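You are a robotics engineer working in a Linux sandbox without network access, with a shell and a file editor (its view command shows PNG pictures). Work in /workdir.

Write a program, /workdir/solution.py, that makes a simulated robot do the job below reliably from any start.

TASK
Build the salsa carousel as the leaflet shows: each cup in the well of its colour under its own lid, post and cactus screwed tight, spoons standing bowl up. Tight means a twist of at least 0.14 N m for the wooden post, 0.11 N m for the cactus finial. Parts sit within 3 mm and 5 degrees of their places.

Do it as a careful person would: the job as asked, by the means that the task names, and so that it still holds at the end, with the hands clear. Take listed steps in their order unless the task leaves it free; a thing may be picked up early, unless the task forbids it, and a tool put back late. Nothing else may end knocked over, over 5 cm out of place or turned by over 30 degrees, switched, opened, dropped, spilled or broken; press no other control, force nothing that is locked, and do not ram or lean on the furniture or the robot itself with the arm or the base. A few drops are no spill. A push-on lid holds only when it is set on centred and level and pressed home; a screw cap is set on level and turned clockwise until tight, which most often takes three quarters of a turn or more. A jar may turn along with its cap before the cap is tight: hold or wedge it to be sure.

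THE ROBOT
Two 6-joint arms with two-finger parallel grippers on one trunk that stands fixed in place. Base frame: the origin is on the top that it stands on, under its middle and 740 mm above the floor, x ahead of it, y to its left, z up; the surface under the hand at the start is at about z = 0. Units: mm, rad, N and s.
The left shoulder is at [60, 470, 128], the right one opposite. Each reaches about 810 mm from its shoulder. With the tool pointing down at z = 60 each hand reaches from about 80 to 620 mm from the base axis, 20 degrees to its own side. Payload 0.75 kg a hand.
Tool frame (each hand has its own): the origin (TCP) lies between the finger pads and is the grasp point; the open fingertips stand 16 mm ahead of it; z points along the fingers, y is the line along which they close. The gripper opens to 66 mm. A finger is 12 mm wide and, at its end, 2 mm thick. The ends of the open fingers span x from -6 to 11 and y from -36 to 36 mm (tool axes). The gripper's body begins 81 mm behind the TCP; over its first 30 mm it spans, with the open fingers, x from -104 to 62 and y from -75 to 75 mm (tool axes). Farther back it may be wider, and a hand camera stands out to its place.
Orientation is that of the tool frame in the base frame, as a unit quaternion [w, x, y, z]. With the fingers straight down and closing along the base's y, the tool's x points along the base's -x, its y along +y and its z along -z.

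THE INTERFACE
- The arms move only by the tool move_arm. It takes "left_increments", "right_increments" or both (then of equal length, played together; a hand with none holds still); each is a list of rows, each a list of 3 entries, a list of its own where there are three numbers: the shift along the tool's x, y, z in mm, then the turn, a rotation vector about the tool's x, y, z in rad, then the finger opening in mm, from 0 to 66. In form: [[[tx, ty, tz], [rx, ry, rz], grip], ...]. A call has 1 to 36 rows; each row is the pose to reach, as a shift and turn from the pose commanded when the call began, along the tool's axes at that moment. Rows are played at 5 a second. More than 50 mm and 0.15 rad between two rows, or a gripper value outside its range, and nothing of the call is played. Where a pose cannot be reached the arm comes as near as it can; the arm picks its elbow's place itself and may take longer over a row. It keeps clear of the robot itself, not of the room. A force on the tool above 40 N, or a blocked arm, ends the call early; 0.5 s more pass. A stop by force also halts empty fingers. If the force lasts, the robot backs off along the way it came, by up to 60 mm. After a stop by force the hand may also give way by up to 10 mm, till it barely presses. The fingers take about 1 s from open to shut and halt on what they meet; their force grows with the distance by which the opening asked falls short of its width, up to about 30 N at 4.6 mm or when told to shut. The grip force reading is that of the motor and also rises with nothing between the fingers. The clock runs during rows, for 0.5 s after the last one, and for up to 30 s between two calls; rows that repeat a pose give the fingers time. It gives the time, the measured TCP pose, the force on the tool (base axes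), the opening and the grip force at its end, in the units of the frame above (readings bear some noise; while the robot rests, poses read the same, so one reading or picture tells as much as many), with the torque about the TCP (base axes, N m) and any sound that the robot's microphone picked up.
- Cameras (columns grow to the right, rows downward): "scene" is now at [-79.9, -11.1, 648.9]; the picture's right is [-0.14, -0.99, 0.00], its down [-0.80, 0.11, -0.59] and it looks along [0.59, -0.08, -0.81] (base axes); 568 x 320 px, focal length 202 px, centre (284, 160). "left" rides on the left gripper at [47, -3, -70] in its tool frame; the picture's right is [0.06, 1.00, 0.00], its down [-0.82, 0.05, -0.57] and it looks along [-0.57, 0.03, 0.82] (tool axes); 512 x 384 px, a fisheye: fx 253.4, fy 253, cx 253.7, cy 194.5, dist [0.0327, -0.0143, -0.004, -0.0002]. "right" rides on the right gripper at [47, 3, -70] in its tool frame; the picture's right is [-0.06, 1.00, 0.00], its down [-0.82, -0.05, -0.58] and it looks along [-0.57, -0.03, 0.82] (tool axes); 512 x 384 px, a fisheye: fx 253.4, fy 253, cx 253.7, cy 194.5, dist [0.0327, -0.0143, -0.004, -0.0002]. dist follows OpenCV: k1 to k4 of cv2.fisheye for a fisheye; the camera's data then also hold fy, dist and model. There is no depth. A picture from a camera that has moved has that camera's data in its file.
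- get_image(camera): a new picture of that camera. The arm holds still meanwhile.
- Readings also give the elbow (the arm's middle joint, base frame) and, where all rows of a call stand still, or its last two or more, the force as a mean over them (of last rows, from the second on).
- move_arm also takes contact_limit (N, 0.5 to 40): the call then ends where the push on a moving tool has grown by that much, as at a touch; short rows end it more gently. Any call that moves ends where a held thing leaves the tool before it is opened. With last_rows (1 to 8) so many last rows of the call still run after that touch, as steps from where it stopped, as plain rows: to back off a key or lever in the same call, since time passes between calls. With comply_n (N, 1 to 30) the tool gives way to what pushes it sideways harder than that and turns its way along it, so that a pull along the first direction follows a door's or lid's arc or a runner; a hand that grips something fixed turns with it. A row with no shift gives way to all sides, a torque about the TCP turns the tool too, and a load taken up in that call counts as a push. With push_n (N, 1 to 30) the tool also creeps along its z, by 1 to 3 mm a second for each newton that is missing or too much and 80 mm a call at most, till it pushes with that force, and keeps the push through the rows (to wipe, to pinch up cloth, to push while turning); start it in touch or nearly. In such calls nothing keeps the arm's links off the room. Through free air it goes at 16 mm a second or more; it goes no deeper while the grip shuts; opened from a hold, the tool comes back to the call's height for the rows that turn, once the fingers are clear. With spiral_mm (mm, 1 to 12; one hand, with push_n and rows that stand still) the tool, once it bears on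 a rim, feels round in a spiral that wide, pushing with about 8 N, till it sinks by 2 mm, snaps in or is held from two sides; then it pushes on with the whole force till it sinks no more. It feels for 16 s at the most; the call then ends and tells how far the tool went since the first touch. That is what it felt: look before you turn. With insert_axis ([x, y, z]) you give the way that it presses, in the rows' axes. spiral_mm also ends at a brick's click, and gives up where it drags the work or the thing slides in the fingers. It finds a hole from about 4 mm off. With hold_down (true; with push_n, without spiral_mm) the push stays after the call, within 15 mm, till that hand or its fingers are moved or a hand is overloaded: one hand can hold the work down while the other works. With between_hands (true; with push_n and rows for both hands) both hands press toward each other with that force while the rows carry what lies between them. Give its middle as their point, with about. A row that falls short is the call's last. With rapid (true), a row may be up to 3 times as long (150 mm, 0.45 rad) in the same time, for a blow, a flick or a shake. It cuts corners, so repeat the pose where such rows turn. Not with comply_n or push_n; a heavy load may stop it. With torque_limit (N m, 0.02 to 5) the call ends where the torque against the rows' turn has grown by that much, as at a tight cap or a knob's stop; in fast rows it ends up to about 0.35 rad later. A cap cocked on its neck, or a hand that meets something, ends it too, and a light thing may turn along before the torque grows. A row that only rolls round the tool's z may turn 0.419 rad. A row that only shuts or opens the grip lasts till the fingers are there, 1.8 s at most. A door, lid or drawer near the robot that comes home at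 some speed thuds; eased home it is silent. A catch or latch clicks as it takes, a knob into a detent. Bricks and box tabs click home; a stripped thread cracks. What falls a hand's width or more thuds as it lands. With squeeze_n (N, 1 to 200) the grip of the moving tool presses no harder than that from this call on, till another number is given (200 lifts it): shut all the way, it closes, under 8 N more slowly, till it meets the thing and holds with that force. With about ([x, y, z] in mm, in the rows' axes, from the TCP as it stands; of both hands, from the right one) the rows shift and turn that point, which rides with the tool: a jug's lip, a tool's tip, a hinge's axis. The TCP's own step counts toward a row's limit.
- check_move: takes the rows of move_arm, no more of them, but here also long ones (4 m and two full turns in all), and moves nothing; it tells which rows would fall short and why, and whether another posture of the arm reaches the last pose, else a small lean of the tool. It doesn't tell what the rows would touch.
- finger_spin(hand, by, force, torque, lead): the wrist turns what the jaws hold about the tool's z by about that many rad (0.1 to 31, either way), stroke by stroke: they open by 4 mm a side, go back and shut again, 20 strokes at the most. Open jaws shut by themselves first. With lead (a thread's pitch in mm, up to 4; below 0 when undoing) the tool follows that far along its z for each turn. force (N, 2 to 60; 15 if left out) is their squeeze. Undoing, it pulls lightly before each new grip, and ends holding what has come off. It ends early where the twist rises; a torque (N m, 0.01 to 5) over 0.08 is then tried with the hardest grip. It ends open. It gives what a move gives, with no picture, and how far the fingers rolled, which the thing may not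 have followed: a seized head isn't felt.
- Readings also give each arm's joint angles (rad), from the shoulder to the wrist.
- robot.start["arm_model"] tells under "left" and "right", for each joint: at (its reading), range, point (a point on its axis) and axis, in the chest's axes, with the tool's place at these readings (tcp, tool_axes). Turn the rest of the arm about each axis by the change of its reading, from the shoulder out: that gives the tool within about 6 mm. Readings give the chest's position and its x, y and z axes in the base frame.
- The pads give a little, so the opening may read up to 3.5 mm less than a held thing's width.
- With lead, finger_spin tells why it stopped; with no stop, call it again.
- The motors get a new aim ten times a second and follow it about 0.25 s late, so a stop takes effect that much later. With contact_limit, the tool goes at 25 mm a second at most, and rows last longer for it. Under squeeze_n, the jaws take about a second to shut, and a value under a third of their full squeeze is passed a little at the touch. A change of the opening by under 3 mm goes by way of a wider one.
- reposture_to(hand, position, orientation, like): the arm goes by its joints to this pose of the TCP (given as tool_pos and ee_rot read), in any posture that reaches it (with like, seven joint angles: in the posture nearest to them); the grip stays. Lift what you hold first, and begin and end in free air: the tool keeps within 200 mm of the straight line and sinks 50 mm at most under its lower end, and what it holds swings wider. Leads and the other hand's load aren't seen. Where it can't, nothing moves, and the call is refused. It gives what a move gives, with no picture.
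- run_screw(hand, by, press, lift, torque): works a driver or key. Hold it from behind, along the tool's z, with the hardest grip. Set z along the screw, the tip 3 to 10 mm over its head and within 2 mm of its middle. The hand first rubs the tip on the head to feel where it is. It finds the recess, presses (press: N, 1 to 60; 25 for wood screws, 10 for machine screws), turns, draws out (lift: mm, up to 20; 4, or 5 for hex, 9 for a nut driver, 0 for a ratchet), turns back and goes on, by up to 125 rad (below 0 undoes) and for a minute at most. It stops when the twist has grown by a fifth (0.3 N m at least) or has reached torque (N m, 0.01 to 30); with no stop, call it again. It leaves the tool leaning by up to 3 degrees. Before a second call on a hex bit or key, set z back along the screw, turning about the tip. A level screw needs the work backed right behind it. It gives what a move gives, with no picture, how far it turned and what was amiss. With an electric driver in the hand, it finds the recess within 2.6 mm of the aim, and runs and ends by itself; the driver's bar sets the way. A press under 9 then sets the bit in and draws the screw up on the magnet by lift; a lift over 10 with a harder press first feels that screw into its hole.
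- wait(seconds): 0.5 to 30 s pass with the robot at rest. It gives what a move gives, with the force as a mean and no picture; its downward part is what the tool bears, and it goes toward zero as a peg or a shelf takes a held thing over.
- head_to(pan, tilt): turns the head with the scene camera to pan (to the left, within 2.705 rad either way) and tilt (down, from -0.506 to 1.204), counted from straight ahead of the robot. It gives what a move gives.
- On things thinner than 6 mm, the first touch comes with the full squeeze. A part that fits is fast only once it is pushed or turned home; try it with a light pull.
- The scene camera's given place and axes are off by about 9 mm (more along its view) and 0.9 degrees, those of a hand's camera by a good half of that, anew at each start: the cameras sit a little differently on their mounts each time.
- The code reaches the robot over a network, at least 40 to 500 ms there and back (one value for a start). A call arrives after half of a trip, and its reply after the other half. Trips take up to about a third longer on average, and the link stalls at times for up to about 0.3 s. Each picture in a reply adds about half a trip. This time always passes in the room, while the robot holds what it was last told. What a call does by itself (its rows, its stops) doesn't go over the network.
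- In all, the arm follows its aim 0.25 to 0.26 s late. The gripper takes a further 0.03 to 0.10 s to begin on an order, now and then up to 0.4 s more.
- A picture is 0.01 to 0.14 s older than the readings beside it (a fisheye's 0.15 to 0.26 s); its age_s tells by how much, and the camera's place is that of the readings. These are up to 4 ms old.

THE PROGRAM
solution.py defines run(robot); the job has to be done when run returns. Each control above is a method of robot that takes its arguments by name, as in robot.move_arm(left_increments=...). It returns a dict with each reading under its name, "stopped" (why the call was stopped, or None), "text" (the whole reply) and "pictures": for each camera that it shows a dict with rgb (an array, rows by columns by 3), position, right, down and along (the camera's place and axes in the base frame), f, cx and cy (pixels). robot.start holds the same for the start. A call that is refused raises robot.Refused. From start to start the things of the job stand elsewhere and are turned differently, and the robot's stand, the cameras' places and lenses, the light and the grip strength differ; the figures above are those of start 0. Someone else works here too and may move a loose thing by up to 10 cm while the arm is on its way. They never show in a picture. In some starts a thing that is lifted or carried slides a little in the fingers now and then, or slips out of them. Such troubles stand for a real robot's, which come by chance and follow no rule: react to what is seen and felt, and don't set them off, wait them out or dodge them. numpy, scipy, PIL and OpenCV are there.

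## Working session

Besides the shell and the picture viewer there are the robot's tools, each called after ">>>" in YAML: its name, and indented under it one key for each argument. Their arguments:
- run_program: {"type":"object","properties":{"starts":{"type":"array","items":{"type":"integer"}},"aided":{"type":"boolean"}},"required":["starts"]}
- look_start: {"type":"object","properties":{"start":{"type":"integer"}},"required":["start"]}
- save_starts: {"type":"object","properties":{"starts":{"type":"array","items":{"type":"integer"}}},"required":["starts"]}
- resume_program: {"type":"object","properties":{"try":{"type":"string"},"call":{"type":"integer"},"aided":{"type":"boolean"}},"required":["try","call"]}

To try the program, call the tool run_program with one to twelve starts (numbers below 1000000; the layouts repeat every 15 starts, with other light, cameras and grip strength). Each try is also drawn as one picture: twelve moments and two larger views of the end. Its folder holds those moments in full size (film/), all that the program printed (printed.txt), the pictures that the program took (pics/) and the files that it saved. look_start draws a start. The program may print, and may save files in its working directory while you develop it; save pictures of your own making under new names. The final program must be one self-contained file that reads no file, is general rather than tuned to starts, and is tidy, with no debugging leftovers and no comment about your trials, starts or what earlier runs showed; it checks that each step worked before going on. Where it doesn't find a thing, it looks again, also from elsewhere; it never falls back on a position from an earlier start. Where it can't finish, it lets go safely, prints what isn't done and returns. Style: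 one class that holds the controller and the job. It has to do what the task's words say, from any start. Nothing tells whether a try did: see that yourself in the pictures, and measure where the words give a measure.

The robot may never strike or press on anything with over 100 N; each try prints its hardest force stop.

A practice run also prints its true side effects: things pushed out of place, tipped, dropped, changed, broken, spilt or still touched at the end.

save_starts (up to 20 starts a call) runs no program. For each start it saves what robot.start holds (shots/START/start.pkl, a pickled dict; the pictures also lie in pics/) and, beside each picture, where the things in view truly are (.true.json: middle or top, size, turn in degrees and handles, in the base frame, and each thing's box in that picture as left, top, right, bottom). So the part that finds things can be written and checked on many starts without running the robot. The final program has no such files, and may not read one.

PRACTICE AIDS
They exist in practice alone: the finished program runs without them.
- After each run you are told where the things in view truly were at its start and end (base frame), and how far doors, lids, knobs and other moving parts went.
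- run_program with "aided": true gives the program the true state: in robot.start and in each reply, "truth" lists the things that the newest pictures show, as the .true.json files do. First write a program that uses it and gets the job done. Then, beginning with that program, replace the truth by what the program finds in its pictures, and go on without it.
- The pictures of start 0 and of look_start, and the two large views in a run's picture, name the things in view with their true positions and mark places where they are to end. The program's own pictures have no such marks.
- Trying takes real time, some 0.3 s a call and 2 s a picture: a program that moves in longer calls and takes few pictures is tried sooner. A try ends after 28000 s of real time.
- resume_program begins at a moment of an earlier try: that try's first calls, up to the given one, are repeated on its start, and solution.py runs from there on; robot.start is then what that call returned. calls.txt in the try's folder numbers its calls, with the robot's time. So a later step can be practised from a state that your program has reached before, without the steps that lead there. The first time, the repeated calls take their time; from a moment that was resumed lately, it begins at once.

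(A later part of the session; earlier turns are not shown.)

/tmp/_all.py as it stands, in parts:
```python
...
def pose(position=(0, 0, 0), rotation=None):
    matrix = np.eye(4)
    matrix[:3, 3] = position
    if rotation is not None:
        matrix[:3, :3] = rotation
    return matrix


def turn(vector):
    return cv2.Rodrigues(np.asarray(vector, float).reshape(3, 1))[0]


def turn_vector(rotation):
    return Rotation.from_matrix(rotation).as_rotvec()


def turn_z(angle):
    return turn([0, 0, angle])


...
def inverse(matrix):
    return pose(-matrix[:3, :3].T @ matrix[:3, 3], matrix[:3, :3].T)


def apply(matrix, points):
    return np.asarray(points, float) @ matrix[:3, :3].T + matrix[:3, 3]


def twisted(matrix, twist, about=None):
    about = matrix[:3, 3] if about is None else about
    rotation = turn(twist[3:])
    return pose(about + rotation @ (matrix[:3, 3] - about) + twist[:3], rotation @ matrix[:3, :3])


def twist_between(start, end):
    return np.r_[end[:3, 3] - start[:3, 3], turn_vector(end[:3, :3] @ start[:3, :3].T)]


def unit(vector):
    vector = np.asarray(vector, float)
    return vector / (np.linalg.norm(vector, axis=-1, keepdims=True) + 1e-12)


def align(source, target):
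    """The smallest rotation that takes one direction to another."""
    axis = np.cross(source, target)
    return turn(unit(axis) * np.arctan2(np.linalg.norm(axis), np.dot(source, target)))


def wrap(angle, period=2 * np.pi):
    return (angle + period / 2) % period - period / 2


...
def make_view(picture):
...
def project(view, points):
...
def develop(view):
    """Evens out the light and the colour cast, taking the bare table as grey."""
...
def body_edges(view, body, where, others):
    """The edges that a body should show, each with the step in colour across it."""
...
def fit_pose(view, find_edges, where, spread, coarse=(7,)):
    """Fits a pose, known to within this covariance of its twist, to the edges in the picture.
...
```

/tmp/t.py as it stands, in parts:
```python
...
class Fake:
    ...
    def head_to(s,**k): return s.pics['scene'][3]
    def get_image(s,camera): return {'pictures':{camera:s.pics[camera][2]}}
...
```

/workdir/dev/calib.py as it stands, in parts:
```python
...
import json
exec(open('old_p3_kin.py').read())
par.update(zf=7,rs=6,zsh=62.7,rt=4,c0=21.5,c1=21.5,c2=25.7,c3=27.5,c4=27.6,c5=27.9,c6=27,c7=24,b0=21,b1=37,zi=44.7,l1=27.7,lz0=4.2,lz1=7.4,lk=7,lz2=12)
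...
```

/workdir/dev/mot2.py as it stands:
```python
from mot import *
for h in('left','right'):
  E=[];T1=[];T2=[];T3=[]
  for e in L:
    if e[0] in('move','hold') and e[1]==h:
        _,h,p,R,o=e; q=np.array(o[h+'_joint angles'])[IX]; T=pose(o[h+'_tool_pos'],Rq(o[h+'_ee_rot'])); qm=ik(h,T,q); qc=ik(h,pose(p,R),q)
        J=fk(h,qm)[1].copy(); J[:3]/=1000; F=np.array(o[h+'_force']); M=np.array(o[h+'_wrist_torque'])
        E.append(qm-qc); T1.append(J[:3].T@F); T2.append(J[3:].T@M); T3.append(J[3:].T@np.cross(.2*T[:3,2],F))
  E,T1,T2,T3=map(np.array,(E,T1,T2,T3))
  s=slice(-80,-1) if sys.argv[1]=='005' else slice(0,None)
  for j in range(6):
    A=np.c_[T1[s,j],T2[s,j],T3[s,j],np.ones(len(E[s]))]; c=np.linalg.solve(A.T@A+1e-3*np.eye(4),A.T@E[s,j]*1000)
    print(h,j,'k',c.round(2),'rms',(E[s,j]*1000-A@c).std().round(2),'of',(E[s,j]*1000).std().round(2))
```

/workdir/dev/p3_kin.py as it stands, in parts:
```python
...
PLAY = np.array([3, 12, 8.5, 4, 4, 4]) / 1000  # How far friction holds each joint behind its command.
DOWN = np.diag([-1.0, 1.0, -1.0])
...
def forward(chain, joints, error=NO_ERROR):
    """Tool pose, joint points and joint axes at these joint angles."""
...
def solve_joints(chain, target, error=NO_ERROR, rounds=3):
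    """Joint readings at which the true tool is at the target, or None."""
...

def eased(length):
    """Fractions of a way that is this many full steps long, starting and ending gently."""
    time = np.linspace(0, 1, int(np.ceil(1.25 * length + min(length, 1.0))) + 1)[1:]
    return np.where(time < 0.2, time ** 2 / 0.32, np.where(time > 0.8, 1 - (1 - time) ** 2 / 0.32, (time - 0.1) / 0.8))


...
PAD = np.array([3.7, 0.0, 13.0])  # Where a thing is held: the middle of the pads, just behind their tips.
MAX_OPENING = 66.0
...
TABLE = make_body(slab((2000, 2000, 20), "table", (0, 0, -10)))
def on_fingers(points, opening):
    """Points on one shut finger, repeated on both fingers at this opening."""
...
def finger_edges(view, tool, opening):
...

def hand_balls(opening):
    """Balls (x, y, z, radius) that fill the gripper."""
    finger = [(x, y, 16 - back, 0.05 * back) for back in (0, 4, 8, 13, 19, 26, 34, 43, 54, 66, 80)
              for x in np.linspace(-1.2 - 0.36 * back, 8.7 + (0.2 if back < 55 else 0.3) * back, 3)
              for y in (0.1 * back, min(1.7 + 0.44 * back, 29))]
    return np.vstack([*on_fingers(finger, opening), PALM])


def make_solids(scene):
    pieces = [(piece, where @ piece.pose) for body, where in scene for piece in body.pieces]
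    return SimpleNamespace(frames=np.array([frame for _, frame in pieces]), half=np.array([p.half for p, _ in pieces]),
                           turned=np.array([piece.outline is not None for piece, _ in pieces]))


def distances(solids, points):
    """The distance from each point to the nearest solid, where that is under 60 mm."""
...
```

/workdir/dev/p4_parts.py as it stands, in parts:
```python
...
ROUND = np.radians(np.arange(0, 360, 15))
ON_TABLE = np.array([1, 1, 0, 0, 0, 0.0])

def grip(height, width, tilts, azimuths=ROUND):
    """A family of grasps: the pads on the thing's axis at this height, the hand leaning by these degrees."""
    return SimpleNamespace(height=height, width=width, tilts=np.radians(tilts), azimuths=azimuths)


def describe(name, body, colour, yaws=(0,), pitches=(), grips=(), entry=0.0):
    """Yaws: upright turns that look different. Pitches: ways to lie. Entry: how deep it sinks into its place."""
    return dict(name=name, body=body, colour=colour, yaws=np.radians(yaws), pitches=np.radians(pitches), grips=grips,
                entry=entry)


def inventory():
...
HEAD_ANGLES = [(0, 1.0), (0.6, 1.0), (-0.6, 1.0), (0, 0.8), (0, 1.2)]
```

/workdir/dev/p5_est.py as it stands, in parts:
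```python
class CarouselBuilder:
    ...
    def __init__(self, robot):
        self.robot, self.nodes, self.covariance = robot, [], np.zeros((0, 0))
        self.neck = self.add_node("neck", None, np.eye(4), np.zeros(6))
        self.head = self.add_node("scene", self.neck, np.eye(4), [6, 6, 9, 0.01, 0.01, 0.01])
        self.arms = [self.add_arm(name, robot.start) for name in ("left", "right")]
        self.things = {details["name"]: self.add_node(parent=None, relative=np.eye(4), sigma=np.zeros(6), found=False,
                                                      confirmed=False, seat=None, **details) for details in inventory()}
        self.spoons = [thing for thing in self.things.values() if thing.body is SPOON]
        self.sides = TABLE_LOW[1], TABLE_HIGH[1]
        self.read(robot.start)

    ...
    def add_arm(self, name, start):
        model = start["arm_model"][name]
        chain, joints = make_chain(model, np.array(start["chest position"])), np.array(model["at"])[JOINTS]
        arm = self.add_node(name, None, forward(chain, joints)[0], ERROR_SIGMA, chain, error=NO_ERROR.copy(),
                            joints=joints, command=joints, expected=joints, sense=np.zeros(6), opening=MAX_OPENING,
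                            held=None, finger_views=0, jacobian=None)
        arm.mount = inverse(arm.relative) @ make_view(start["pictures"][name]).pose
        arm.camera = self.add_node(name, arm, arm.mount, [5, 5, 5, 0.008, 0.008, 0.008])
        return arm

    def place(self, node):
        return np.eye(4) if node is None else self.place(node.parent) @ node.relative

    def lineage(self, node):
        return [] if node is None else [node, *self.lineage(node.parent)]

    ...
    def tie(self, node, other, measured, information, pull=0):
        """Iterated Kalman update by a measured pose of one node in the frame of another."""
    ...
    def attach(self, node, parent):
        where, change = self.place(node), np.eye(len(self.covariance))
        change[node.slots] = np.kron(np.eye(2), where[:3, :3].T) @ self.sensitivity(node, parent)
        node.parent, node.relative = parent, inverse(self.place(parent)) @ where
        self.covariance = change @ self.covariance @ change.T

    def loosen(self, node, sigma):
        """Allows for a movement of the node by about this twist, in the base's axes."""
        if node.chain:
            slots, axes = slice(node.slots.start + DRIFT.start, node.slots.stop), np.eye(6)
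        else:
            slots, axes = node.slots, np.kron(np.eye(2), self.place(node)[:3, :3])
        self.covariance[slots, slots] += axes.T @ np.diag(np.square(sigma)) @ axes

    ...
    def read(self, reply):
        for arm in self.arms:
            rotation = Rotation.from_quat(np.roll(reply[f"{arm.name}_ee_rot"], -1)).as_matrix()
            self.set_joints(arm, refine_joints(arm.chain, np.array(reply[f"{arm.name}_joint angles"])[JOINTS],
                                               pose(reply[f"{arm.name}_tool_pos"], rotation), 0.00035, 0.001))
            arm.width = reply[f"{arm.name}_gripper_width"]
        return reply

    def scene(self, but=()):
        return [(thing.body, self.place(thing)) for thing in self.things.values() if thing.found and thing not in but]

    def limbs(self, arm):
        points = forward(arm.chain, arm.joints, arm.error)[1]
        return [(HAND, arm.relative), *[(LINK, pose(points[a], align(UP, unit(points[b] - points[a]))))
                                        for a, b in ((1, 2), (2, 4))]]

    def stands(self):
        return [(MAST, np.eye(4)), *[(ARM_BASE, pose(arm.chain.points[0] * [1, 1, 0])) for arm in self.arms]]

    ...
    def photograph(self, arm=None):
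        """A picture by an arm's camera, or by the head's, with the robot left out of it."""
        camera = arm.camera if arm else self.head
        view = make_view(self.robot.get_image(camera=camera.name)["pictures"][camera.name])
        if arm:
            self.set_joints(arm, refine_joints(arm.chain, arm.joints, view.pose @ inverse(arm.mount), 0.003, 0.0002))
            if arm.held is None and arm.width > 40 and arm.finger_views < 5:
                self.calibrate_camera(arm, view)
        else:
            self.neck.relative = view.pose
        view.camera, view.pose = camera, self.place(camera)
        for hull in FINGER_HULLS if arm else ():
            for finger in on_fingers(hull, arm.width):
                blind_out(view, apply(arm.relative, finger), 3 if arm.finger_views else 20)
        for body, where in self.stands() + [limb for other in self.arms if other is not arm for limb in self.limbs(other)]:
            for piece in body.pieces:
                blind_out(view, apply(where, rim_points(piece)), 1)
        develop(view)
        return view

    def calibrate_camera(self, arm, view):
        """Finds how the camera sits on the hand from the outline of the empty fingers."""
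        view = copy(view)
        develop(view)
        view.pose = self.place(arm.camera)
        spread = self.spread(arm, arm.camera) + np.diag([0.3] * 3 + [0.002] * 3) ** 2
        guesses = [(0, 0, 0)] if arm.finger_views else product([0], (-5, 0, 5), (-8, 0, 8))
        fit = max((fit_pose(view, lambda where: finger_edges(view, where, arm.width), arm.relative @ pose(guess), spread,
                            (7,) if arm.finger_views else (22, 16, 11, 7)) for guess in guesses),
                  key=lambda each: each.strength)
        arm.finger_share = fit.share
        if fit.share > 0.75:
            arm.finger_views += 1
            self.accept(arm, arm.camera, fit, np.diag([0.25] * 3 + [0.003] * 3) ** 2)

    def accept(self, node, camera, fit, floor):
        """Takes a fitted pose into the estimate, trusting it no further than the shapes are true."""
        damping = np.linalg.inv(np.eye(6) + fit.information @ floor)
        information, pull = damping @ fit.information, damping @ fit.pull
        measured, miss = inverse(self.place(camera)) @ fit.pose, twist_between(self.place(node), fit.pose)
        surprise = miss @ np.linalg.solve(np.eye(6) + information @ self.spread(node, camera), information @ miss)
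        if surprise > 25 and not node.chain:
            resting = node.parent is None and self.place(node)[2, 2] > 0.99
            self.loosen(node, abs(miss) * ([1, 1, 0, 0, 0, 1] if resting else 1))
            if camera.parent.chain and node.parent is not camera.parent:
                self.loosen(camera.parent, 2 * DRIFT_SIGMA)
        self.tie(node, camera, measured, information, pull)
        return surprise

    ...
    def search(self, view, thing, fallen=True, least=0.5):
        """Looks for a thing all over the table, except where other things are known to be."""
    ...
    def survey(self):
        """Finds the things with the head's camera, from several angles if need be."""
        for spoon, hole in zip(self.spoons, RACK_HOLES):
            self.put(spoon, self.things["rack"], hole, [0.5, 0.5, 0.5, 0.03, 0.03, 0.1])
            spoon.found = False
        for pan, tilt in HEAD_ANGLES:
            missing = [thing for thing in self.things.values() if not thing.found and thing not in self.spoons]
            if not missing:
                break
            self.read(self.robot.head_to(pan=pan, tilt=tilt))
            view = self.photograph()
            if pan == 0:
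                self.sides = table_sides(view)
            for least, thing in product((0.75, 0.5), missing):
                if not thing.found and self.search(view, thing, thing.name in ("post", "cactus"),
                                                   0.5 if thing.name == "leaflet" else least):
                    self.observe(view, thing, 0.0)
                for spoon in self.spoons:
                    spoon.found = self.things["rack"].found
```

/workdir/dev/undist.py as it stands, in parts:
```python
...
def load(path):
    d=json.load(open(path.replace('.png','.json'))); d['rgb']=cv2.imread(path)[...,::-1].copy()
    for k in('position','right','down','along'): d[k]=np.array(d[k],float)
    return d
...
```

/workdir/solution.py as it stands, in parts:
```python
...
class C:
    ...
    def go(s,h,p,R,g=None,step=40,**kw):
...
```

View /tmp/a.png

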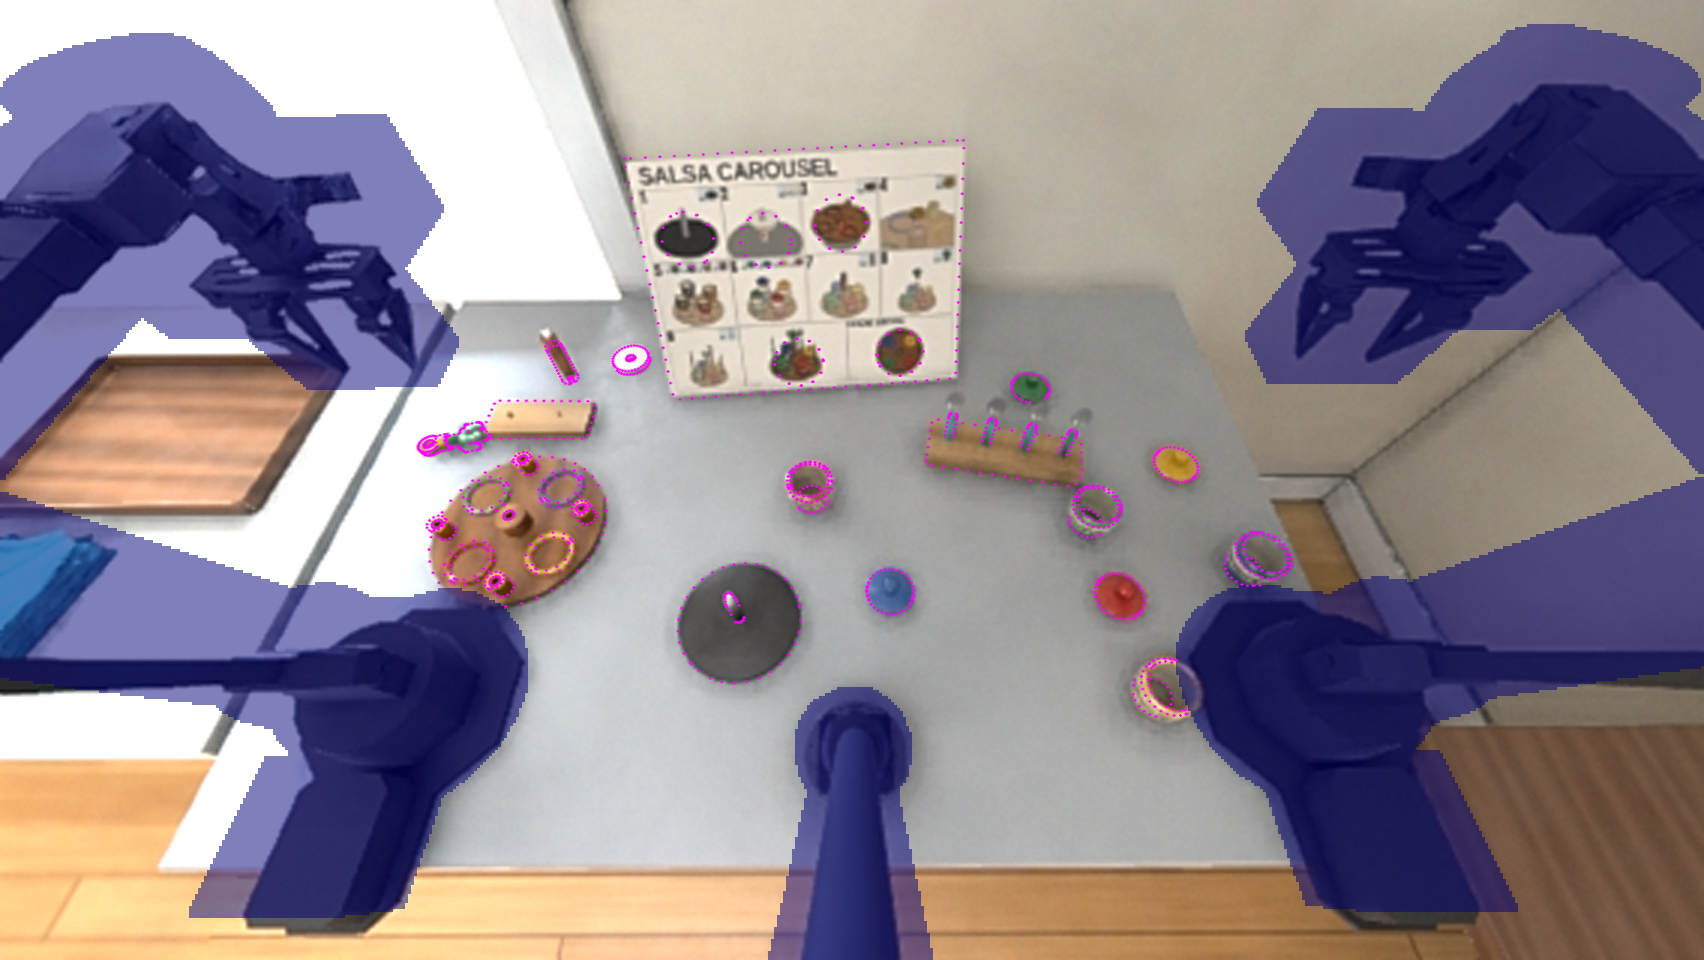

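```bash
cd /workdir/dev; cat mot.py; python3 mot2.py 005 2>&1 | tail -14
```

```text
from dv import *
import sys
L=loadlog(sys.argv[1]); st=L[0][1]; am=st['arm_model']; IX=[0,1,3,4,5,6]
def fk(h,q):
    a=am[h]; T=np.eye(4); ax=[];pt=[]
    for k,i in enumerate(IX):
        w=unit(a['axis'][i]); p=np.array(a['point'][i])+st['chest position']; ax.append(T[:3,:3]@w); pt.append(apply(T,p))
        R=turn(w*(q[k]-a['at'][i])); T=T@pose(p-R@p,R)
    u,_,vt=np.linalg.svd(np.array(a['tool_axes']).T)
    T=T@pose(np.array(a['tcp'])+st['chest position'],u@vt); ax=np.array(ax)
    return T,np.vstack([np.cross(ax,T[:3,3]-np.array(pt)).T,ax.T])
def ik(h,T,q):
    for _ in range(6):
        F,J=fk(h,q); q=q+np.linalg.solve(J,twist_between(F,T))
    return q
if __name__=='__main__':
  prev={}
  n=0
  for e in L:
    if e[0] in('move','hold'):
        _,h,p,R,o=e; q=np.array(o[h+'_joint angles'])[IX]; T=pose(o[h+'_tool_pos'],Rq(o[h+'_ee_rot'])); qm=ik(h,T,q); qc=ik(h,pose(p,R),q)
        if h in prev and h==sys.argv[2]:
            n+=1
            if int(sys.argv[3])<=n<int(sys.argv[4]): print(n,e[0],'dcmd',np.round((qc-prev[h][0])*1000).astype(int),'dq',np.round((qm-prev[h][1])*1000,0).astype(int),'err',np.round((qm-qc)*1000).astype(int),np.array(o[h+'_force']))
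        prev[h]=(qc,qm)
left 0 k [  4.   -38.7  -12.85  -0.6 ] rms 2.08 of 2.5
left 1 k [ 5.17  5.25 -6.5  15.21] rms 2.18 of 9.43
left 2 k [ 4.04  1.34 -2.36 -1.18] rms 2.29 of 7.09
left 3 k [ 0.4   7.21 -0.68 -7.56] rms 0.6 of 0.63
left 4 k [ 0.2  13.7  -0.46  3.43] rms 1.61 of 3.7
left 5 k [-3.19 55.21 -7.45  5.99] rms 3.12 of 3.32
right 0 k [  4.72 -59.79 -86.08   1.65] rms 2.28 of 3.22
right 1 k [ 6.18  2.1  -6.96 -0.82] rms 2.3 of 10.1
right 2 k [ 3.87  4.86 -1.78  1.45] rms 2.49 of 7.6
right 3 k [-2.01  0.43  2.53 -3.15] rms 0.83 of 0.83
right 4 k [-0.17 11.31 -0.04 -0.59] rms 2.0 of 3.62
right 5 k [ 3.06 78.26  1.93  2.58] rms 2.5 of 3.14
```

```bash
cd /workdir/dev; python3 - <<'E'
s=open('p5_est.py').read()
s=s.replace('''            if arm.held is None and arm.width > 40 and arm.finger_views < 5:
                self.calibrate_camera(arm, view)
''','')
s=s.replace("3 if arm.finger_views else 20","3")
old=s[s.index('    def calibrate_camera'):s.index('    def accept')]
s=s.replace(old,'''    def calibrate_camera(self, arm):
        """Finds how the camera sits on the hand, once the fingers' outline agrees at two openings."""
        spread, mounts = self.spread(arm, arm.camera) + np.diag([0.3] * 3 + [0.002] * 3) ** 2, []
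        for opening, roll in zip((66, 40, 56, 30, 48, 62, 35), (0, 0, 0.9, 0, -1.8, 0, -0.6)):
            self.swing(arm, [arm.joints + [0, 0, 0, 0, 0, roll]], opening, rests=4)
            view = make_view(self.robot.get_image(camera=arm.name)["pictures"][arm.name])
            develop(view)
            view.pose = self.place(arm.camera)
            fit = max((fit_pose(view, lambda where: finger_edges(view, where, arm.width), arm.relative @ pose(guess),
                                spread, (22, 16, 11, 7)) for guess in product([0], (-5, 0, 5), (-8, 0, 8))),
                      key=lambda each: each.strength)
            if fit.share > 0.7:
                mounts.append(inverse(fit.pose) @ view.pose)
                if any(np.linalg.norm((mount - mounts[-1])[:3, 3]) < 1.2 for mount in mounts[:-1]):
                    return self.accept(arm, arm.camera, fit, np.diag([0.15] * 3 + [0.002] * 3) ** 2)
        raise RuntimeError(f"the {arm.name} camera does not make out the fingers")

''')
s=s.replace("held=None, finger_views=0, jacobian=None)","held=None, jacobian=None)")
s=s.replace("product((0.75, 0.5), missing)","product((0.75, 0.5, 0.35), missing)")
s=s.replace("0.5 if thing.name == \"leaflet\" else least","0.4 if thing.name == \"leaflet\" else least")
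s=s.replace("confirmed=False, seat=None,","confirmed=False, seen=None, seat=None,")
open('p5_est.py','w').write(s)
s=open('p3_kin.py').read()
s=s.replace("PLAY = ","STRIDE = np.repeat([36.0, 0.13], 3)  # The usual shift and turn of one row.\nPLAY = ")
s=s.replace('''def eased(''','''def strides(start, end, stride=STRIDE):
    return np.linalg.norm((twist_between(start, end) / stride).reshape(2, 3), axis=1).max()


def eased(''')
open('p3_kin.py','w').write(s)
E
cat > p6_move.py <<'E'

    # ----- Moving

    def play(self, arm, path, opening=None, rests=1, free=True, **options):
        """Leads the arm through these joint readings, commanding ahead by what friction holds back.

        After a free move, what the arm falls short by counts as its sag. Otherwise it stays as a push.
        """
        arm.opening = arm.opening if opening is None else min(opening, MAX_OPENING)
        commands = [arm.command]
        for joints in path:
            change = (joints - arm.expected) * (abs(joints - arm.expected) > 0.0004)
            sense = np.where(change, np.sign(change), arm.sense)
            start, end = commands[-1], commands[-1] + change + (sense - arm.sense) * PLAY
            count = int(strides(forward(arm.chain, start)[0], forward(arm.chain, end)[0]) / 1.12) + 1
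            commands += list(np.linspace(start, end, count + 1)[1:])
            arm.expected, arm.sense = arm.expected + change, sense
        commands = commands[1:] + commands[-1:] * rests
        while commands:
            origin, rows = inverse(forward(arm.chain, arm.command)[0]), []
            while commands and len(rows) < 36 and (not rows or np.linalg.norm(rows[-1][1]) < 2.8):
                arm.command = commands.pop(0)
                step = origin @ forward(arm.chain, arm.command)[0]
                rows.append([step[:3, 3].tolist(), turn_vector(step[:3, :3]).tolist(), float(arm.opening)])
            reply = self.read(self.robot.move_arm(**{f"{arm.name}_increments": rows}, **options))
            if reply["stopped"] or abs(arm.command - arm.joints).max() > 0.12:
                self.resume(arm)
                if options:
                    return reply
                raise RuntimeError(f"the {arm.name} arm was stopped: {reply['stopped'] or 'it fell short'}")
        if free:
            arm.expected = arm.joints
        return reply

    def resume(self, arm):
        """The robot has taken the arm's command to wherever the arm is."""
        arm.command, arm.expected, arm.sense = arm.joints, arm.joints, np.zeros(6)

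    def joint_path(self, arm, corners):
        path = []
        for start, end in zip(corners, corners[1:]):
            tools = [forward(arm.chain, joints)[0] for joints in np.linspace(start, end, 7)]
            length = 6 * max(strides(a, b) for a, b in zip(tools, tools[1:]))
            path += [start + part * (end - start) for part in eased(length)] if length > 1e-6 else []
        return path

    def swing(self, arm, corners, opening=None, rests=2):
        self.play(arm, self.joint_path(arm, [arm.expected, *corners]), opening, rests)

    def joints_for(self, arm, tool):
        joints = solve_joints(arm.chain, tool, arm.error)
        if joints is None:
            raise RuntimeError(f"a pose is beyond the {arm.name} arm")
        return joints

    def slide(self, arm, target, step=12.0, **options):
        """Moves the tool along a straight line, by step mm a row."""
        start = forward(arm.chain, arm.expected, arm.error)[0]
        parts = eased(max(strides(start, target, np.repeat([step, 0.1], 3)), 0.01))
        return self.play(arm, [self.joints_for(arm, twisted(start, part * twist_between(start, target)))
                               for part in parts], **options)

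    def settle(self, arm, target, tolerance=0.35, step=12.0):
        for _ in range(5):
            if strides(arm.relative, target, np.repeat([1, 0.012], 3)) < tolerance:
                break
            self.slide(arm, target, step)

    def relax(self, arm):
        """Takes back any push, without moving."""
        arm.expected, arm.sense = arm.expected + arm.sense * PLAY, np.zeros(6)
        sag = arm.joints - arm.expected
        arm.sense = np.sign(sag)
        self.play(arm, [arm.joints])
        arm.sense = np.zeros(6)

    # ----- Finding room

    def obstacles(self, arm, but=()):
        return [*self.scene(but), *self.stands(), *[limb for other in self.arms if other is not arm
                                                    for limb in self.limbs(other)]]

    def clearance(self, arm, joints, balls, solids):
        tool, points, _ = forward(arm.chain, joints, arm.error)
        forearm = points[2] + np.linspace(0.4, 1, 5)[:, None] * (points[4] - points[2])
        return (distances(solids, np.vstack([apply(tool, balls[:, :3]), forearm])) - np.r_[balls[:, 3], [35] * 5]).min()

    def raised(self, arm, joints, height):
        """A posture that much higher, drawn in toward the shoulder as far as need be."""
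        tool, points, _ = forward(arm.chain, joints, arm.error)
        inward = unit((points[0] - points[4]) * [1, 1, 0])
        postures = (solve_joints(arm.chain, pose(height * UP + pull * inward) @ tool, arm.error, 1)
                    for pull in (0, 20, 45, 80, 120))
        return next((posture for posture in postures if posture is not None), None) if height else joints

    def travel(self, arm, joints, opening=None):
        """Takes the arm, and what it holds, to a posture by the lowest way that is clear."""
        balls = hand_balls(max(arm.width, opening or 0))
        if arm.held:
            balls = np.vstack([balls, np.pad(apply(arm.held.relative, arm.held.body.points), ((0, 0), (0, 1)))])
        solids = make_solids([*self.obstacles(arm, [arm.held]), (TABLE, np.eye(4))])

        def room(start, end, enough=-np.inf):
            least = np.inf
            for posture in self.joint_path(arm, [start, (start + end) / 2, end]) + [end]:
                least = min(least, self.clearance(arm, posture, balls, solids))
                if least < enough:
                    break
            return least

        ends = []
        for end in (arm.joints, joints):
            above = [(height, self.raised(arm, end, height)) for height in (0, 20, 45, 75, 115, 165, 230)]
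            tightest = min(self.clearance(arm, end, balls, solids) - 1.5, 6)
            ends.append([(height, posture) for height, posture in above
                         if posture is not None and room(end, posture, tightest) >= tightest])
        best = 4, None
        for (_, first), (_, second) in sorted(product(*ends), key=lambda pair: pair[0][0] + pair[1][0]):
            least = room(first, second, best[0] + 1)
            if least >= best[0] + 1:
                best = least, [first, second, joints]
            if least >= TRAVEL_ROOM:
                break
        if best[1] is None:
            raise RuntimeError(f"the {arm.name} arm finds no clear way")
        self.swing(arm, best[1], opening)

    def park(self, arm):
        side = np.sign(arm.chain.points[0][1])
        joints = self.joints_for(arm, pose((330, 470 * side, 250), DOWN))
        if abs(joints - arm.joints).max() > 0.15:
            self.travel(arm, joints)

    def take_turn(self, arm):
        for other in self.arms:
            if other is not arm:
                self.park(other)

    def posture_cost(self, arm, tools, opening, close, apart):
        """How awkward the first of these tool poses is; infinite unless all of them are in reach and clear.

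        The fingers may come right up to the close solids, and should keep away from the others.
        """
        cost, balls = None, hand_balls(opening)
        for tool in tools:
            joints = solve_joints(arm.chain, tool, arm.error, 1)
            if joints is None or abs(joints[5]) > 2.8 or self.clearance(arm, joints, balls, close) < 0.3:
                return np.inf
            room = self.clearance(arm, joints, balls, apart)
            if room < 2.5:
                return np.inf
            awkward = 12 / room + 8 * max(0.65 - joints[2], 0) + 0.3 * abs(joints[5]) + 0.5 * abs(joints[3])
            cost = awkward if cost is None else max(cost, awkward)
        return cost

    def view_from(self, arm, point, distance=120.0):
        """A clear posture with the hand aimed at a point from about this far, and its cost."""
        apart, close = make_solids(self.obstacles(arm)), make_solids([(TABLE, np.eye(4))])
        best = np.inf, None
        for tilt, further in product(np.radians([0, 20, -20, 40, -40, 55]), (0, 50)):
            for azimuth in ROUND[::2] if 3 * abs(tilt) + further / 50 < best[0] else ():
                tool = pose(point, turn_z(azimuth) @ turn([0, -tilt, 0]) @ DOWN) @ pose(-(distance + further) * UP)
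                cost = 3 * abs(tilt) + further / 50 + self.posture_cost(arm, [tool], MAX_OPENING + 40, close, apart)
                best = min(best, (cost, tool), key=lambda each: each[0])
        return best

    def visit(self, thing, distance=120.0):
        """Takes a hand's camera to a thing and looks. Gives the arm."""
        point = apply(self.place(thing), thing.body.middle)
        options = [(*self.view_from(arm, point, distance), arm) for arm in self.arms]
        _, tool, arm = min(options, key=lambda each: each[0] + np.linalg.norm(each[2].chain.points[0] - point) / 200)
        if tool is None:
            raise RuntimeError(f"no hand can get a look at the {thing.name}")
        self.take_turn(arm)
        self.travel(arm, self.joints_for(arm, tool), MAX_OPENING)
        self.look(arm, thing)
        return arm
E
python3 - <<'E'
s=open('/workdir/dev/p6_move.py').read()
old=s[s.index('    def relax'):s.index('    # ----- Finding room')]
s=s.replace(old,'''    def relax(self, arm):
        """Takes back any push on what the hand bears on, so that it stays put when it lets go."""
        arm.expected = arm.expected + arm.sense * PLAY
        arm.sense = np.sign(arm.joints - arm.expected)
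        self.play(arm, [arm.joints])
        arm.sense = np.zeros(6)

''')
open('/workdir/dev/p6_move.py','w').write(s)
E
cat >> p4_parts.py <<'E'
TRAVEL_ROOM = 24.0
E
cat > p7_job.py <<'E'

    # ----- Knowing where things are

    def tour(self):
        """Has a close look at every thing, which also teaches how the arms err."""
        for name in ("turntable", "rack", "foot", *self.things):
            thing = self.things[name]
            if name != "leaflet" and not thing.confirmed:
                if thing.found:
                    self.visit(thing, 150)
                if not thing.confirmed:
                    self.relocate(thing)

    def relocate(self, thing):
        """Searches for a thing that is not where it should be: with the head, then with the hands."""
        thing.found = thing.confirmed = False
        for arm in self.arms:
            self.park(arm)
        for pan, tilt in HEAD_ANGLES:
            self.read(self.robot.head_to(pan=pan, tilt=tilt))
            if self.search(self.photograph(), thing, least=0.35):
                self.visit(thing)
                if thing.confirmed:
                    return
                thing.found = False
                for arm in self.arms:
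                    self.park(arm)
        raise RuntimeError(f"the {thing.name} cannot be found")

    # ----- Grasping

    def plan(self, thing, host, seat):
        """The best arm and grasp to take a thing to a seat on a host, and the yaw that it then has there."""
        where, goal, best = self.place(thing), self.place(host) @ seat, SimpleNamespace(cost=np.inf)
        below = [(TABLE, np.eye(4))]
        for arm in self.arms:
            rooms = []
            for base in (thing.parent, host):
                near = self.lineage(base)
                rooms.append((below + [(each.body, self.place(each)) for each in near],
                              make_solids(self.obstacles(arm, [thing, *near]))))
            source = make_solids(rooms[0][0] + [(thing.body, where)]), rooms[0][1]
            target = make_solids(rooms[1][0]), rooms[1][1]
            for family in thing.grips:
                for tilt in family.tilts:
                    cost = family.cost + 4 * abs(tilt)
                    if cost >= best.cost:
                        continue
                    grasps = {azimuth: grasp_pose(family, azimuth, tilt) for azimuth in {*family.azimuths, *ROUND}}
                    taking, azimuth = min((self.posture_cost(
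                        arm, approach(where @ grasps[each], 30), family.width + 20, *source)
                        + 10 * abs((where @ grasps[each])[2, 1]), each) for each in family.azimuths)
                    if cost + taking >= best.cost:
                        continue
                    placing, final = min((self.posture_cost(
                        arm, approach(goal @ grasps[each], thing.entry + 12), family.width + 10, *target)
                        + 3 * (thing.body is SPOON) * abs(wrap(each - azimuth, np.pi)), each) for each in ROUND)
                    if cost + taking + placing < best.cost:
                        best = SimpleNamespace(cost=cost + taking + placing, arm=arm, grasp=grasps[azimuth], tilt=tilt,
                                               width=family.width, seat=seat @ pose(rotation=turn_z(final - azimuth)))
        return best if best.cost < np.inf else None

    def reach_for(self, arm, thing, grasp, width):
        """Brings the open fingers round a thing, looking on the way."""
        self.take_turn(arm)
        planned = self.place(thing)
        self.travel(arm, self.joints_for(arm, planned @ grasp @ pose(-60 * UP)), width + 20)
        for back, tolerance in ((24, 1.0), (0, 0.5), (0, 0.5), (0, 0.5)):
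            if not self.look(arm, thing):
                thing.found = False
                raise RuntimeError(f"the {thing.name} is not where it was")
            if strides(planned, self.place(thing), np.repeat([20, 0.3], 3)) > 1:
                raise RuntimeError(f"the {thing.name} has moved")
            target = self.place(thing) @ grasp @ pose(-back * UP)
            if strides(arm.relative, target, np.repeat([1, 0.02], 3)) < 1:
                break
            self.settle(arm, target, tolerance)

    def close_on(self, arm, thing, width):
        self.play(arm, [], 0, rests=2)
        if not width - 4.5 < arm.width < width + 2.5:
            self.play(arm, [], width + 20, rests=2)
            self.loosen(thing, 5 * ON_TABLE)
            raise RuntimeError(f"the fingers did not close on the {thing.name}")

    def pick(self, plan, thing):
        arm = plan.arm
        self.reach_for(arm, thing, plan.grasp, plan.width)
        self.close_on(arm, thing, plan.width)
        self.attach(thing, arm)
        arm.held, thing.seat = thing, None
        self.loosen(thing, [1, 1, 0.5, 0.02, 0.02, 0.02])
        self.slide(arm, pose(30 * UP) @ arm.relative, 6)
        self.loosen(arm, [0.3, 0.3, 1, 0.003, 0.003, 0.001])
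        self.check_hold(arm)

    def check_hold(self, arm, *others):
        thing = arm.held
        self.loosen(thing, [0.3, 0.3, 0.3, 0.008, 0.008, 0.008])
        self.look(arm, thing, *others)
        if not thing.seen:
            raise RuntimeError(f"the {thing.name} is not in the hand as it should be")

    def let_go(self, arm, host):
        thing = arm.held
        self.relax(arm)
        self.attach(thing, host)
        arm.held = None
        self.play(arm, [], arm.width + 12, rests=3)
        self.loosen(thing, [1, 1, 1, 0.02, 0.02, 0.02])
        self.slide(arm, arm.relative @ pose(-45 * UP))

    # ----- Setting things in their places

    def over(self, arm, host, seat, height, aside=(0, 0, 0)):
        """The tool pose that holds its thing on the seat's axis, at this height."""
        goal, where = self.place(host) @ seat, self.place(arm.held)
        return pose(goal[:3, 3] + height * goal[:3, 2] + aside,
                    align(where[:3, 2], goal[:3, 2]) @ where[:3, :3]) @ inverse(arm.held.relative)

    def offset(self, thing, host, seat):
        """Where a thing is against its seat, and the angle by which it leans."""
        relative = inverse(self.place(host) @ seat) @ self.place(thing)
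        return relative[:3, 3], np.arccos(min(relative[2, 2], 1))

    def lower(self, arm, host, seat):
        """Lowers the held thing along the seat's axis till it bears on something. Gives the height left."""
        height = self.offset(arm.held, host, seat)[0][2]
        while True:
            height = max(height - 10, -5)
            self.slide(arm, self.over(arm, host, seat, height), 3, free=False)
            left = self.offset(arm.held, host, seat)[0][2]
            if left - height > 5 or height == -5:
                return left

    def insert(self, arm, host, seat):
        thing = arm.held
        tool = self.place(host) @ seat @ pose((thing.entry + 14) * UP) @ inverse(thing.relative)
        for distance in (thing.body.bound + 40, 0):
            aside = distance * unit(tool[:3, 0] * [1, 1, 0])
            joints = solve_joints(arm.chain, pose(aside) @ tool, arm.error)
            if joints is not None:
                self.travel(arm, joints)
                self.check_hold(arm, host)
        for _ in range(3):
            self.settle(arm, self.over(arm, host, seat, thing.entry + 4))
            self.check_hold(arm)
            if strides(arm.relative, self.over(arm, host, seat, thing.entry + 4), np.repeat([0.7, 0.012], 3)) < 1:
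                break
        left = self.lower(arm, host, seat)
        if left > 2.5:
            raise RuntimeError(f"the {thing.name} stuck {left:.0f} mm above its place")

    def confirm(self, arm, thing, host, seat):
        self.loosen(self.things["foot"], 0.7 * ON_TABLE)
        self.look(arm, thing)
        shift, lean = self.offset(thing, host, seat)
        if not thing.seen or np.linalg.norm(shift) > 2.5 or lean > 0.07:
            raise RuntimeError(f"the {thing.name} does not sit in its place")
        thing.seat = seat
        upright = pose(seat[:3, 3], align(thing.relative[:3, 2], UP) @ thing.relative[:3, :3])
        self.tie(thing, host, upright, np.diag([1 / 0.5, 1 / 0.5, 1 / 0.3, 1 / 0.006, 1 / 0.006, 0]) ** 2)

    def fit(self, thing, host, seat):
        if not thing.found:
            self.relocate(thing)
        plan = self.plan(thing, host, seat)
        if plan is None:
            raise RuntimeError(f"no grasp takes the {thing.name} to its place")
        self.pick(plan, thing)
        self.insert(plan.arm, host, plan.seat)
        self.let_go(plan.arm, host)
        self.confirm(plan.arm, thing, host, seat)

    def prepare(self):
        for arm in self.arms:
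            self.park(arm)
            self.calibrate_camera(arm)
        self.survey()
        self.tour()
E
python3 - <<'E'
s=open('/workdir/dev/p4_parts.py').read()
s=s.replace('def grip(height, width, tilts, azimuths=ROUND):','def grip(height, width, tilts, azimuths=ROUND, cost=0.0):').replace('azimuths=azimuths)','azimuths=azimuths, cost=cost)')
s=s.replace('''def describe(''','''def grasp_pose(family, azimuth, tilt):
    return pose(family.height * UP, turn_z(azimuth) @ turn([0, -tilt, 0]) @ DOWN) @ pose(-PAD)


def approach(tool, lift):
    """A tool pose, poses on the way that the fingers come and go, and the pose that much higher."""
    return [tool, pose(lift * UP) @ tool, tool @ pose(-60 * UP), tool @ pose(-25 * UP)]


def describe(''')
open('/workdir/dev/p4_parts.py','w').write(s)
s=open('/workdir/dev/p3_kin.py').read()
s=s.replace('''def hand_balls(opening):
    """Balls (x, y, z, radius) that fill the gripper."""
    finger = [(x, y, 16 - back, 0.05 * back) for back in (0, 4, 8, 13, 19, 26, 34, 43, 54, 66, 80)
              for x in np.linspace(-1.2 - 0.36 * back, 8.7 + (0.2 if back < 55 else 0.3) * back, 3)
              for y in (0.1 * back, min(1.7 + 0.44 * back, 29))]
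    return np.vstack([*on_fingers(finger, opening), PALM])''','''def hand_balls(opening):
    """Balls (x, y, z, radius) that fill the gripper."""
    return np.vstack([*on_fingers(FINGER, min(opening, MAX_OPENING)), PALM])''')
s=s.replace('PALM = ','''FINGER = np.array([(x, y, 16 - back, 0.05 * back) for back in (0, 4, 8, 13, 19, 26, 34, 43, 54, 66, 80)
                   for x in np.linspace(-1.2 - 0.36 * back, 8.7 + (0.2 if back < 55 else 0.3) * back, 3)
                   for y in (0.1 * back, min(1.7 + 0.44 * back, 29))])
PALM = ''',1)
open('/workdir/dev/p3_kin.py','w').write(s)
s=open('/workdir/dev/p6_move.py').read()
s=s.replace("MAX_OPENING + 40","MAX_OPENING")
open('/workdir/dev/p6_move.py','w').write(s)
E
cat > devwrap.py <<'E'


# ======== DEV ONLY ========
import pickle, time, os, traceback, json
np.set_printoptions(precision=1, suppress=True, linewidth=200)
TRUE = {'turntable': 'wooden turntable', 'foot': 'carousel foot', 'ring': 'glide ring', 'collar': 'brass collar'}
for c in WELL_COLOURS: TRUE[c + ' cup'] = c + ' salsa cup'; TRUE[c + ' lid'] = c + ' cup lid'
DEG = np.array([1, 1, 1, 57.3, 57.3, 57.3])
class Spy:
    def __init__(s, robot, n=0):
        s.robot, s.start, s.Refused, s.n, s.log, s.truth, s.f, s.reply = robot, robot.start, robot.Refused, n, [], {}, open('dev.txt', 'w', 1), None
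    def say(s, *a): print(f'[{s.n}]', *a, file=s.f)
    def __getattr__(s, name):
        def call(**k):
            s.n += 1
            try: r = getattr(s.robot, name)(**k)
            except s.Refused as e: s.say('REFUSED', name, e); raise
            s.log.append((s.n, name, k, {a: ({c: {x: y for x, y in p.items() if x != 'rgb'} for c, p in b.items()} if a == 'pictures' else b) for a, b in r.items()}))
            if name != 'get_image': s.reply = r
            t = r.get('truth')
            if t is not None: s.truth = {x['name']: x for x in (t['things'] if isinstance(t, dict) else t)}
            extra = [l for l in r['text'].split('\n') if not l.startswith(('t:', 'left_', 'right_', 'chest', 'head', 'left joints', 'right joints'))]
            if name != 'get_image' and (extra or r['stopped']): s.say('TEXT', name, r['stopped'], extra)
            return r
        return call
def overlay(b, view, z=1.5):
    im = cv2.resize(np.clip(view.rgb, 0, 255).astype(np.uint8), None, fx=z, fy=z, interpolation=cv2.INTER_CUBIC)
    bl = cv2.resize(view.blind.astype(np.uint8), im.shape[1::-1], interpolation=cv2.INTER_NEAREST) > 0; im[bl, 2] = im[bl, 2] // 2 + 60
    view.pose = b.place(view.camera)
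    for t in b.things.values():
        if not t.found or (t.seen is None and view.dist is not None): continue
        w = b.place(t); e = body_edges(view, t.body, w, b.scene(but=[t])); col = {True: (0, 255, 0), False: (255, 0, 0), None: (255, 0, 255)}[t.seen]
        for u in project(view, apply(w, e.points)): cv2.circle(im, (int(((u[0] + .5) * z - .5) * 16), int(((u[1] + .5) * z - .5) * 16)), 10, col, -1, cv2.LINE_AA, 4)
    return im
class Dev(CarouselBuilder):
    def say(s, *a): s.robot.say(*a)
    def accept(s, node, camera, fit, floor):
        m = twist_between(s.place(node), fit.pose); r = super().accept(node, camera, fit, floor)
        s.notes = getattr(s, 'notes', []) + [f'{node.name}:{fit.share:.2f}/{np.linalg.norm(m[:3]):.1f}/{np.linalg.norm(m[3:])*57:.1f}' + (f'!{r:.0f}' if r > 12 else '')]
        return r
    def look(s, arm, *wanted):
        s.notes = []; r = super().look(arm, *wanted)
        os.makedirs('ov', exist_ok=True); cv2.imwrite(f'ov/{s.robot.n:04d}.jpg', overlay(s, s.view)[..., ::-1])
        tr = ''
        for t in wanted:
            x = s.robot.truth.get(TRUE.get(t.name))
            if x: tr += f" {t.name} err {apply(s.place(t), t.body.middle) - x['centre']} tilt {x['tilt']}/{np.degrees(np.arccos(min(1,s.place(t)[2,2]))):.1f}"
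        s.say('look', arm.name, [t.name for t in wanted], r, ' '.join(s.notes), 'FAIL:' + ','.join(n for n, t in s.things.items() if t.seen is False), tr)
        return r
    def play(s, arm, path, opening=None, rests=1, free=True, **o):
        q0, s0 = arm.joints, arm.sense; r = super().play(arm, path, opening, rests, free, **o)
        goal = path[-1] if len(path) else q0
        m = twist_between(forward(arm.chain, goal, arm.error)[0], arm.relative) * DEG
        s.robot.log.append((s.robot.n, 'play', arm.name, dict(q0=q0, s0=s0, goal=goal, q=arm.joints, cmd=arm.command, sense=arm.sense, free=free, held=arm.held and arm.held.name, n=len(path))))
        s.say('  play', arm.name[0], len(path), 'at', arm.relative[:3, 3], 'miss', m, 'w', arm.width, 'F', np.array(r[arm.name + '_force']), 'Tz', r[arm.name + '_wrist_torque'][2], '' if free else 'contact')
        return r
    def plan(s, thing, host, seat):
        t = time.process_time(); p = super().plan(thing, host, seat)
        s.say('PLAN', thing.name, p and (p.arm.name, round(p.cost, 1), round(np.degrees(p.tilt))), 'cpu', round(time.process_time() - t, 1)); return p
    def lower(s, arm, host, seat):
        r = super().lower(arm, host, seat); o = s.offset(arm.held, host, seat); s.say('LOWERED', arm.held.name, o[0], round(np.degrees(o[1]), 1)); return r
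    def confirm(s, arm, thing, host, seat):
        try: return super().confirm(arm, thing, host, seat)
        finally: s.say('CONFIRM', thing.name, thing.seat is not None)
    def offset(s, thing, host, seat):
        r = super().offset(thing, host, seat)
        if thing.parent not in s.arms: s.say('offset', thing.name, r[0], round(np.degrees(r[1]), 1))
        return r
    def checkpoint(s, label):
        d = {k: v for k, v in s.__dict__.items() if k not in ('robot', 'view')}
        pickle.dump(d, open(f'ck_{s.robot.n:04d}.pkl', 'wb')); s.say('CHECKPOINT', label, 't', s.robot.reply and s.robot.reply['t'], 'cpu', round(time.process_time()), 'wall', round(time.time() - T0))
T0 = time.time()
def dev_start(robot, resume=None):
    if resume is None: return Dev(Spy(robot))
    b = Dev.__new__(Dev); b.__dict__.update(pickle.load(open(resume, 'rb'))); b.robot = Spy(robot, int(resume[-8:-4]))
    fresh = {d['name']: d for d in inventory()}
    for n, t in b.things.items(): t.__dict__.update(fresh[n])
    return b
def run(robot):
    b = dev_start(robot, RESUME)
    try: script(b)
    except Exception: b.say(traceback.format_exc()); print(traceback.format_exc()[-600:])
    finally: b.checkpoint('end'); pickle.dump(b.robot.log, open('log.pkl', 'wb'))
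E
cat > build.py <<'E'
import glob,sys,os
d=os.path.dirname(os.path.abspath(__file__))
src=''.join(open(f).read() for f in sorted(glob.glob(d+'/p[0-9]_*.py')))
if len(sys.argv)>1 and sys.argv[1]!='final':
    resume=None
    if len(sys.argv)>2: resume=glob.glob(f'/workdir/runs/{sys.argv[2]}*/ck_{int(sys.argv[3]):04d}.pkl')[0]
    src+=open(d+'/devwrap.py').read()+f'RESUME = {resume!r}\n'+open(f'{d}/{sys.argv[1]}.py').read()
compile(src,'solution.py','exec'); open('/workdir/solution.py','w').write(src); print(len(src.split('\n')),'lines')
E
cat > s1.py <<'E'
def script(b):
    T=b.things; foot=T['foot']
    if RESUME is None: b.prepare(); b.checkpoint('prepared')
    steps=[(T['ring'],foot,pose(12*UP)),(T['turntable'],foot,pose(20*UP)),(T['collar'],foot,pose(54*UP))]
    steps+=[(T[c+' cup'],T['turntable'],pose(w)) for c,w in zip(WELL_COLOURS,WELLS)]
    steps+=[(T[c+' lid'],T[c+' cup'],pose(41.8*UP)) for c in WELL_COLOURS]
    for t,h,s in steps:
        if t.seat is None: b.fit(t,h,s); b.checkpoint(t.name)
E
python3 build.py s1
```

```text
1448 lines
```

>>> run_program:
  starts: [1]
  aided: true

```text
start 1: the program ran to its end; ended at 32 s after 15 calls; force stops 0; side effects: none; picture: runs/008_start1/film.png
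truly, at the start (base frame, mm): carousel foot middle [331.0, 73.0, 39.0], turned 169.0 degrees; glide ring middle [339.0, 501.0, 4.0], turned 4.0 degrees; brass collar middle [147.0, 114.0, 4.0], turned 0.0 degrees; wooden turntable middle [284.0, 300.0, 17.0], turned -76.0 degrees; red salsa cup middle [272.0, -307.0, 23.0], turned -168.0 degrees; red cup lid middle [333.0, -187.0, 14.0], turned 33.0 degrees; yellow salsa cup middle [139.0, -59.0, 23.0], turned -171.0 degrees; yellow cup lid middle [263.0, -458.0, 14.0], turned -168.0 degrees; blue salsa cup middle [168.0, -364.0, 23.0], turned 0.0 degrees; blue cup lid middle [312.0, -63.0, 14.0], turned -102.0 degrees; green salsa cup middle [34.0, -228.0, 23.0], turned -99.0 degrees; green cup lid middle [373.0, -401.0, 14.0], turned 157.0 degrees; salsa spoon middle [426.0, -91.0, 66.0], turned -80.0 degrees; salsa spoon middle [435.0, -140.0, 66.0], turned -80.0 degrees; salsa spoon middle [443.0, -189.0, 66.0], turned -80.0 degrees; salsa spoon middle [452.0, -238.0, 66.0], turned -80.0 degrees
truly, at the end (base frame, mm): carousel foot middle [331.0, 73.0, 39.0], turned 169.0 degrees; glide ring middle [339.0, 501.0, 4.0], turned 4.0 degrees; brass collar middle [147.0, 114.0, 4.0], turned 0.0 degrees; wooden turntable middle [284.0, 300.0, 17.0], turned -76.0 degrees; red salsa cup middle [272.0, -307.0, 23.0], turned -168.0 degrees; red cup lid middle [333.0, -187.0, 14.0], turned 33.0 degrees; yellow salsa cup middle [139.0, -59.0, 23.0], turned -171.0 degrees; yellow cup lid middle [263.0, -458.0, 14.0], turned -168.0 degrees; blue salsa cup middle [168.0, -364.0, 23.0], turned 0.0 degrees; blue cup lid middle [312.0, -63.0, 14.0], turned -102.0 degrees; green salsa cup middle [34.0, -228.0, 23.0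], turned -99.0 degrees; green cup lid middle [373.0, -401.0, 14.0], turned 157.0 degrees; salsa spoon middle [426.0, -91.0, 66.0], turned -80.0 degrees; salsa spoon middle [435.0, -140.0, 66.0], turned -80.0 degrees; salsa spoon middle [443.0, -189.0, 66.0], turned -80.0 degrees; salsa spoon middle [452.0, -238.0, 66.0], turned -80.0 degrees
Traceback (most recent call last):
  File "solution.py", line 1436, in run
    try: script(b)
         ~~~~~~^^^
  File "solution.py", line 1442, in script
    if RESUME is None: b.prepare(); b.checkpoint('prepared')
                       ~~~~~~~~~^^
  File "solution.py", line 1353, in prepare
    self.calibrate_camera(arm)
    ~~~~~~~~~~~~~~~~~~~~~^^^^^
  File "solution.py", line 893, in calibrate_camera
    raise RuntimeError(f"the {arm.name} camera does not make out the fingers")
RuntimeError: the left camera does not make out the fingers
```

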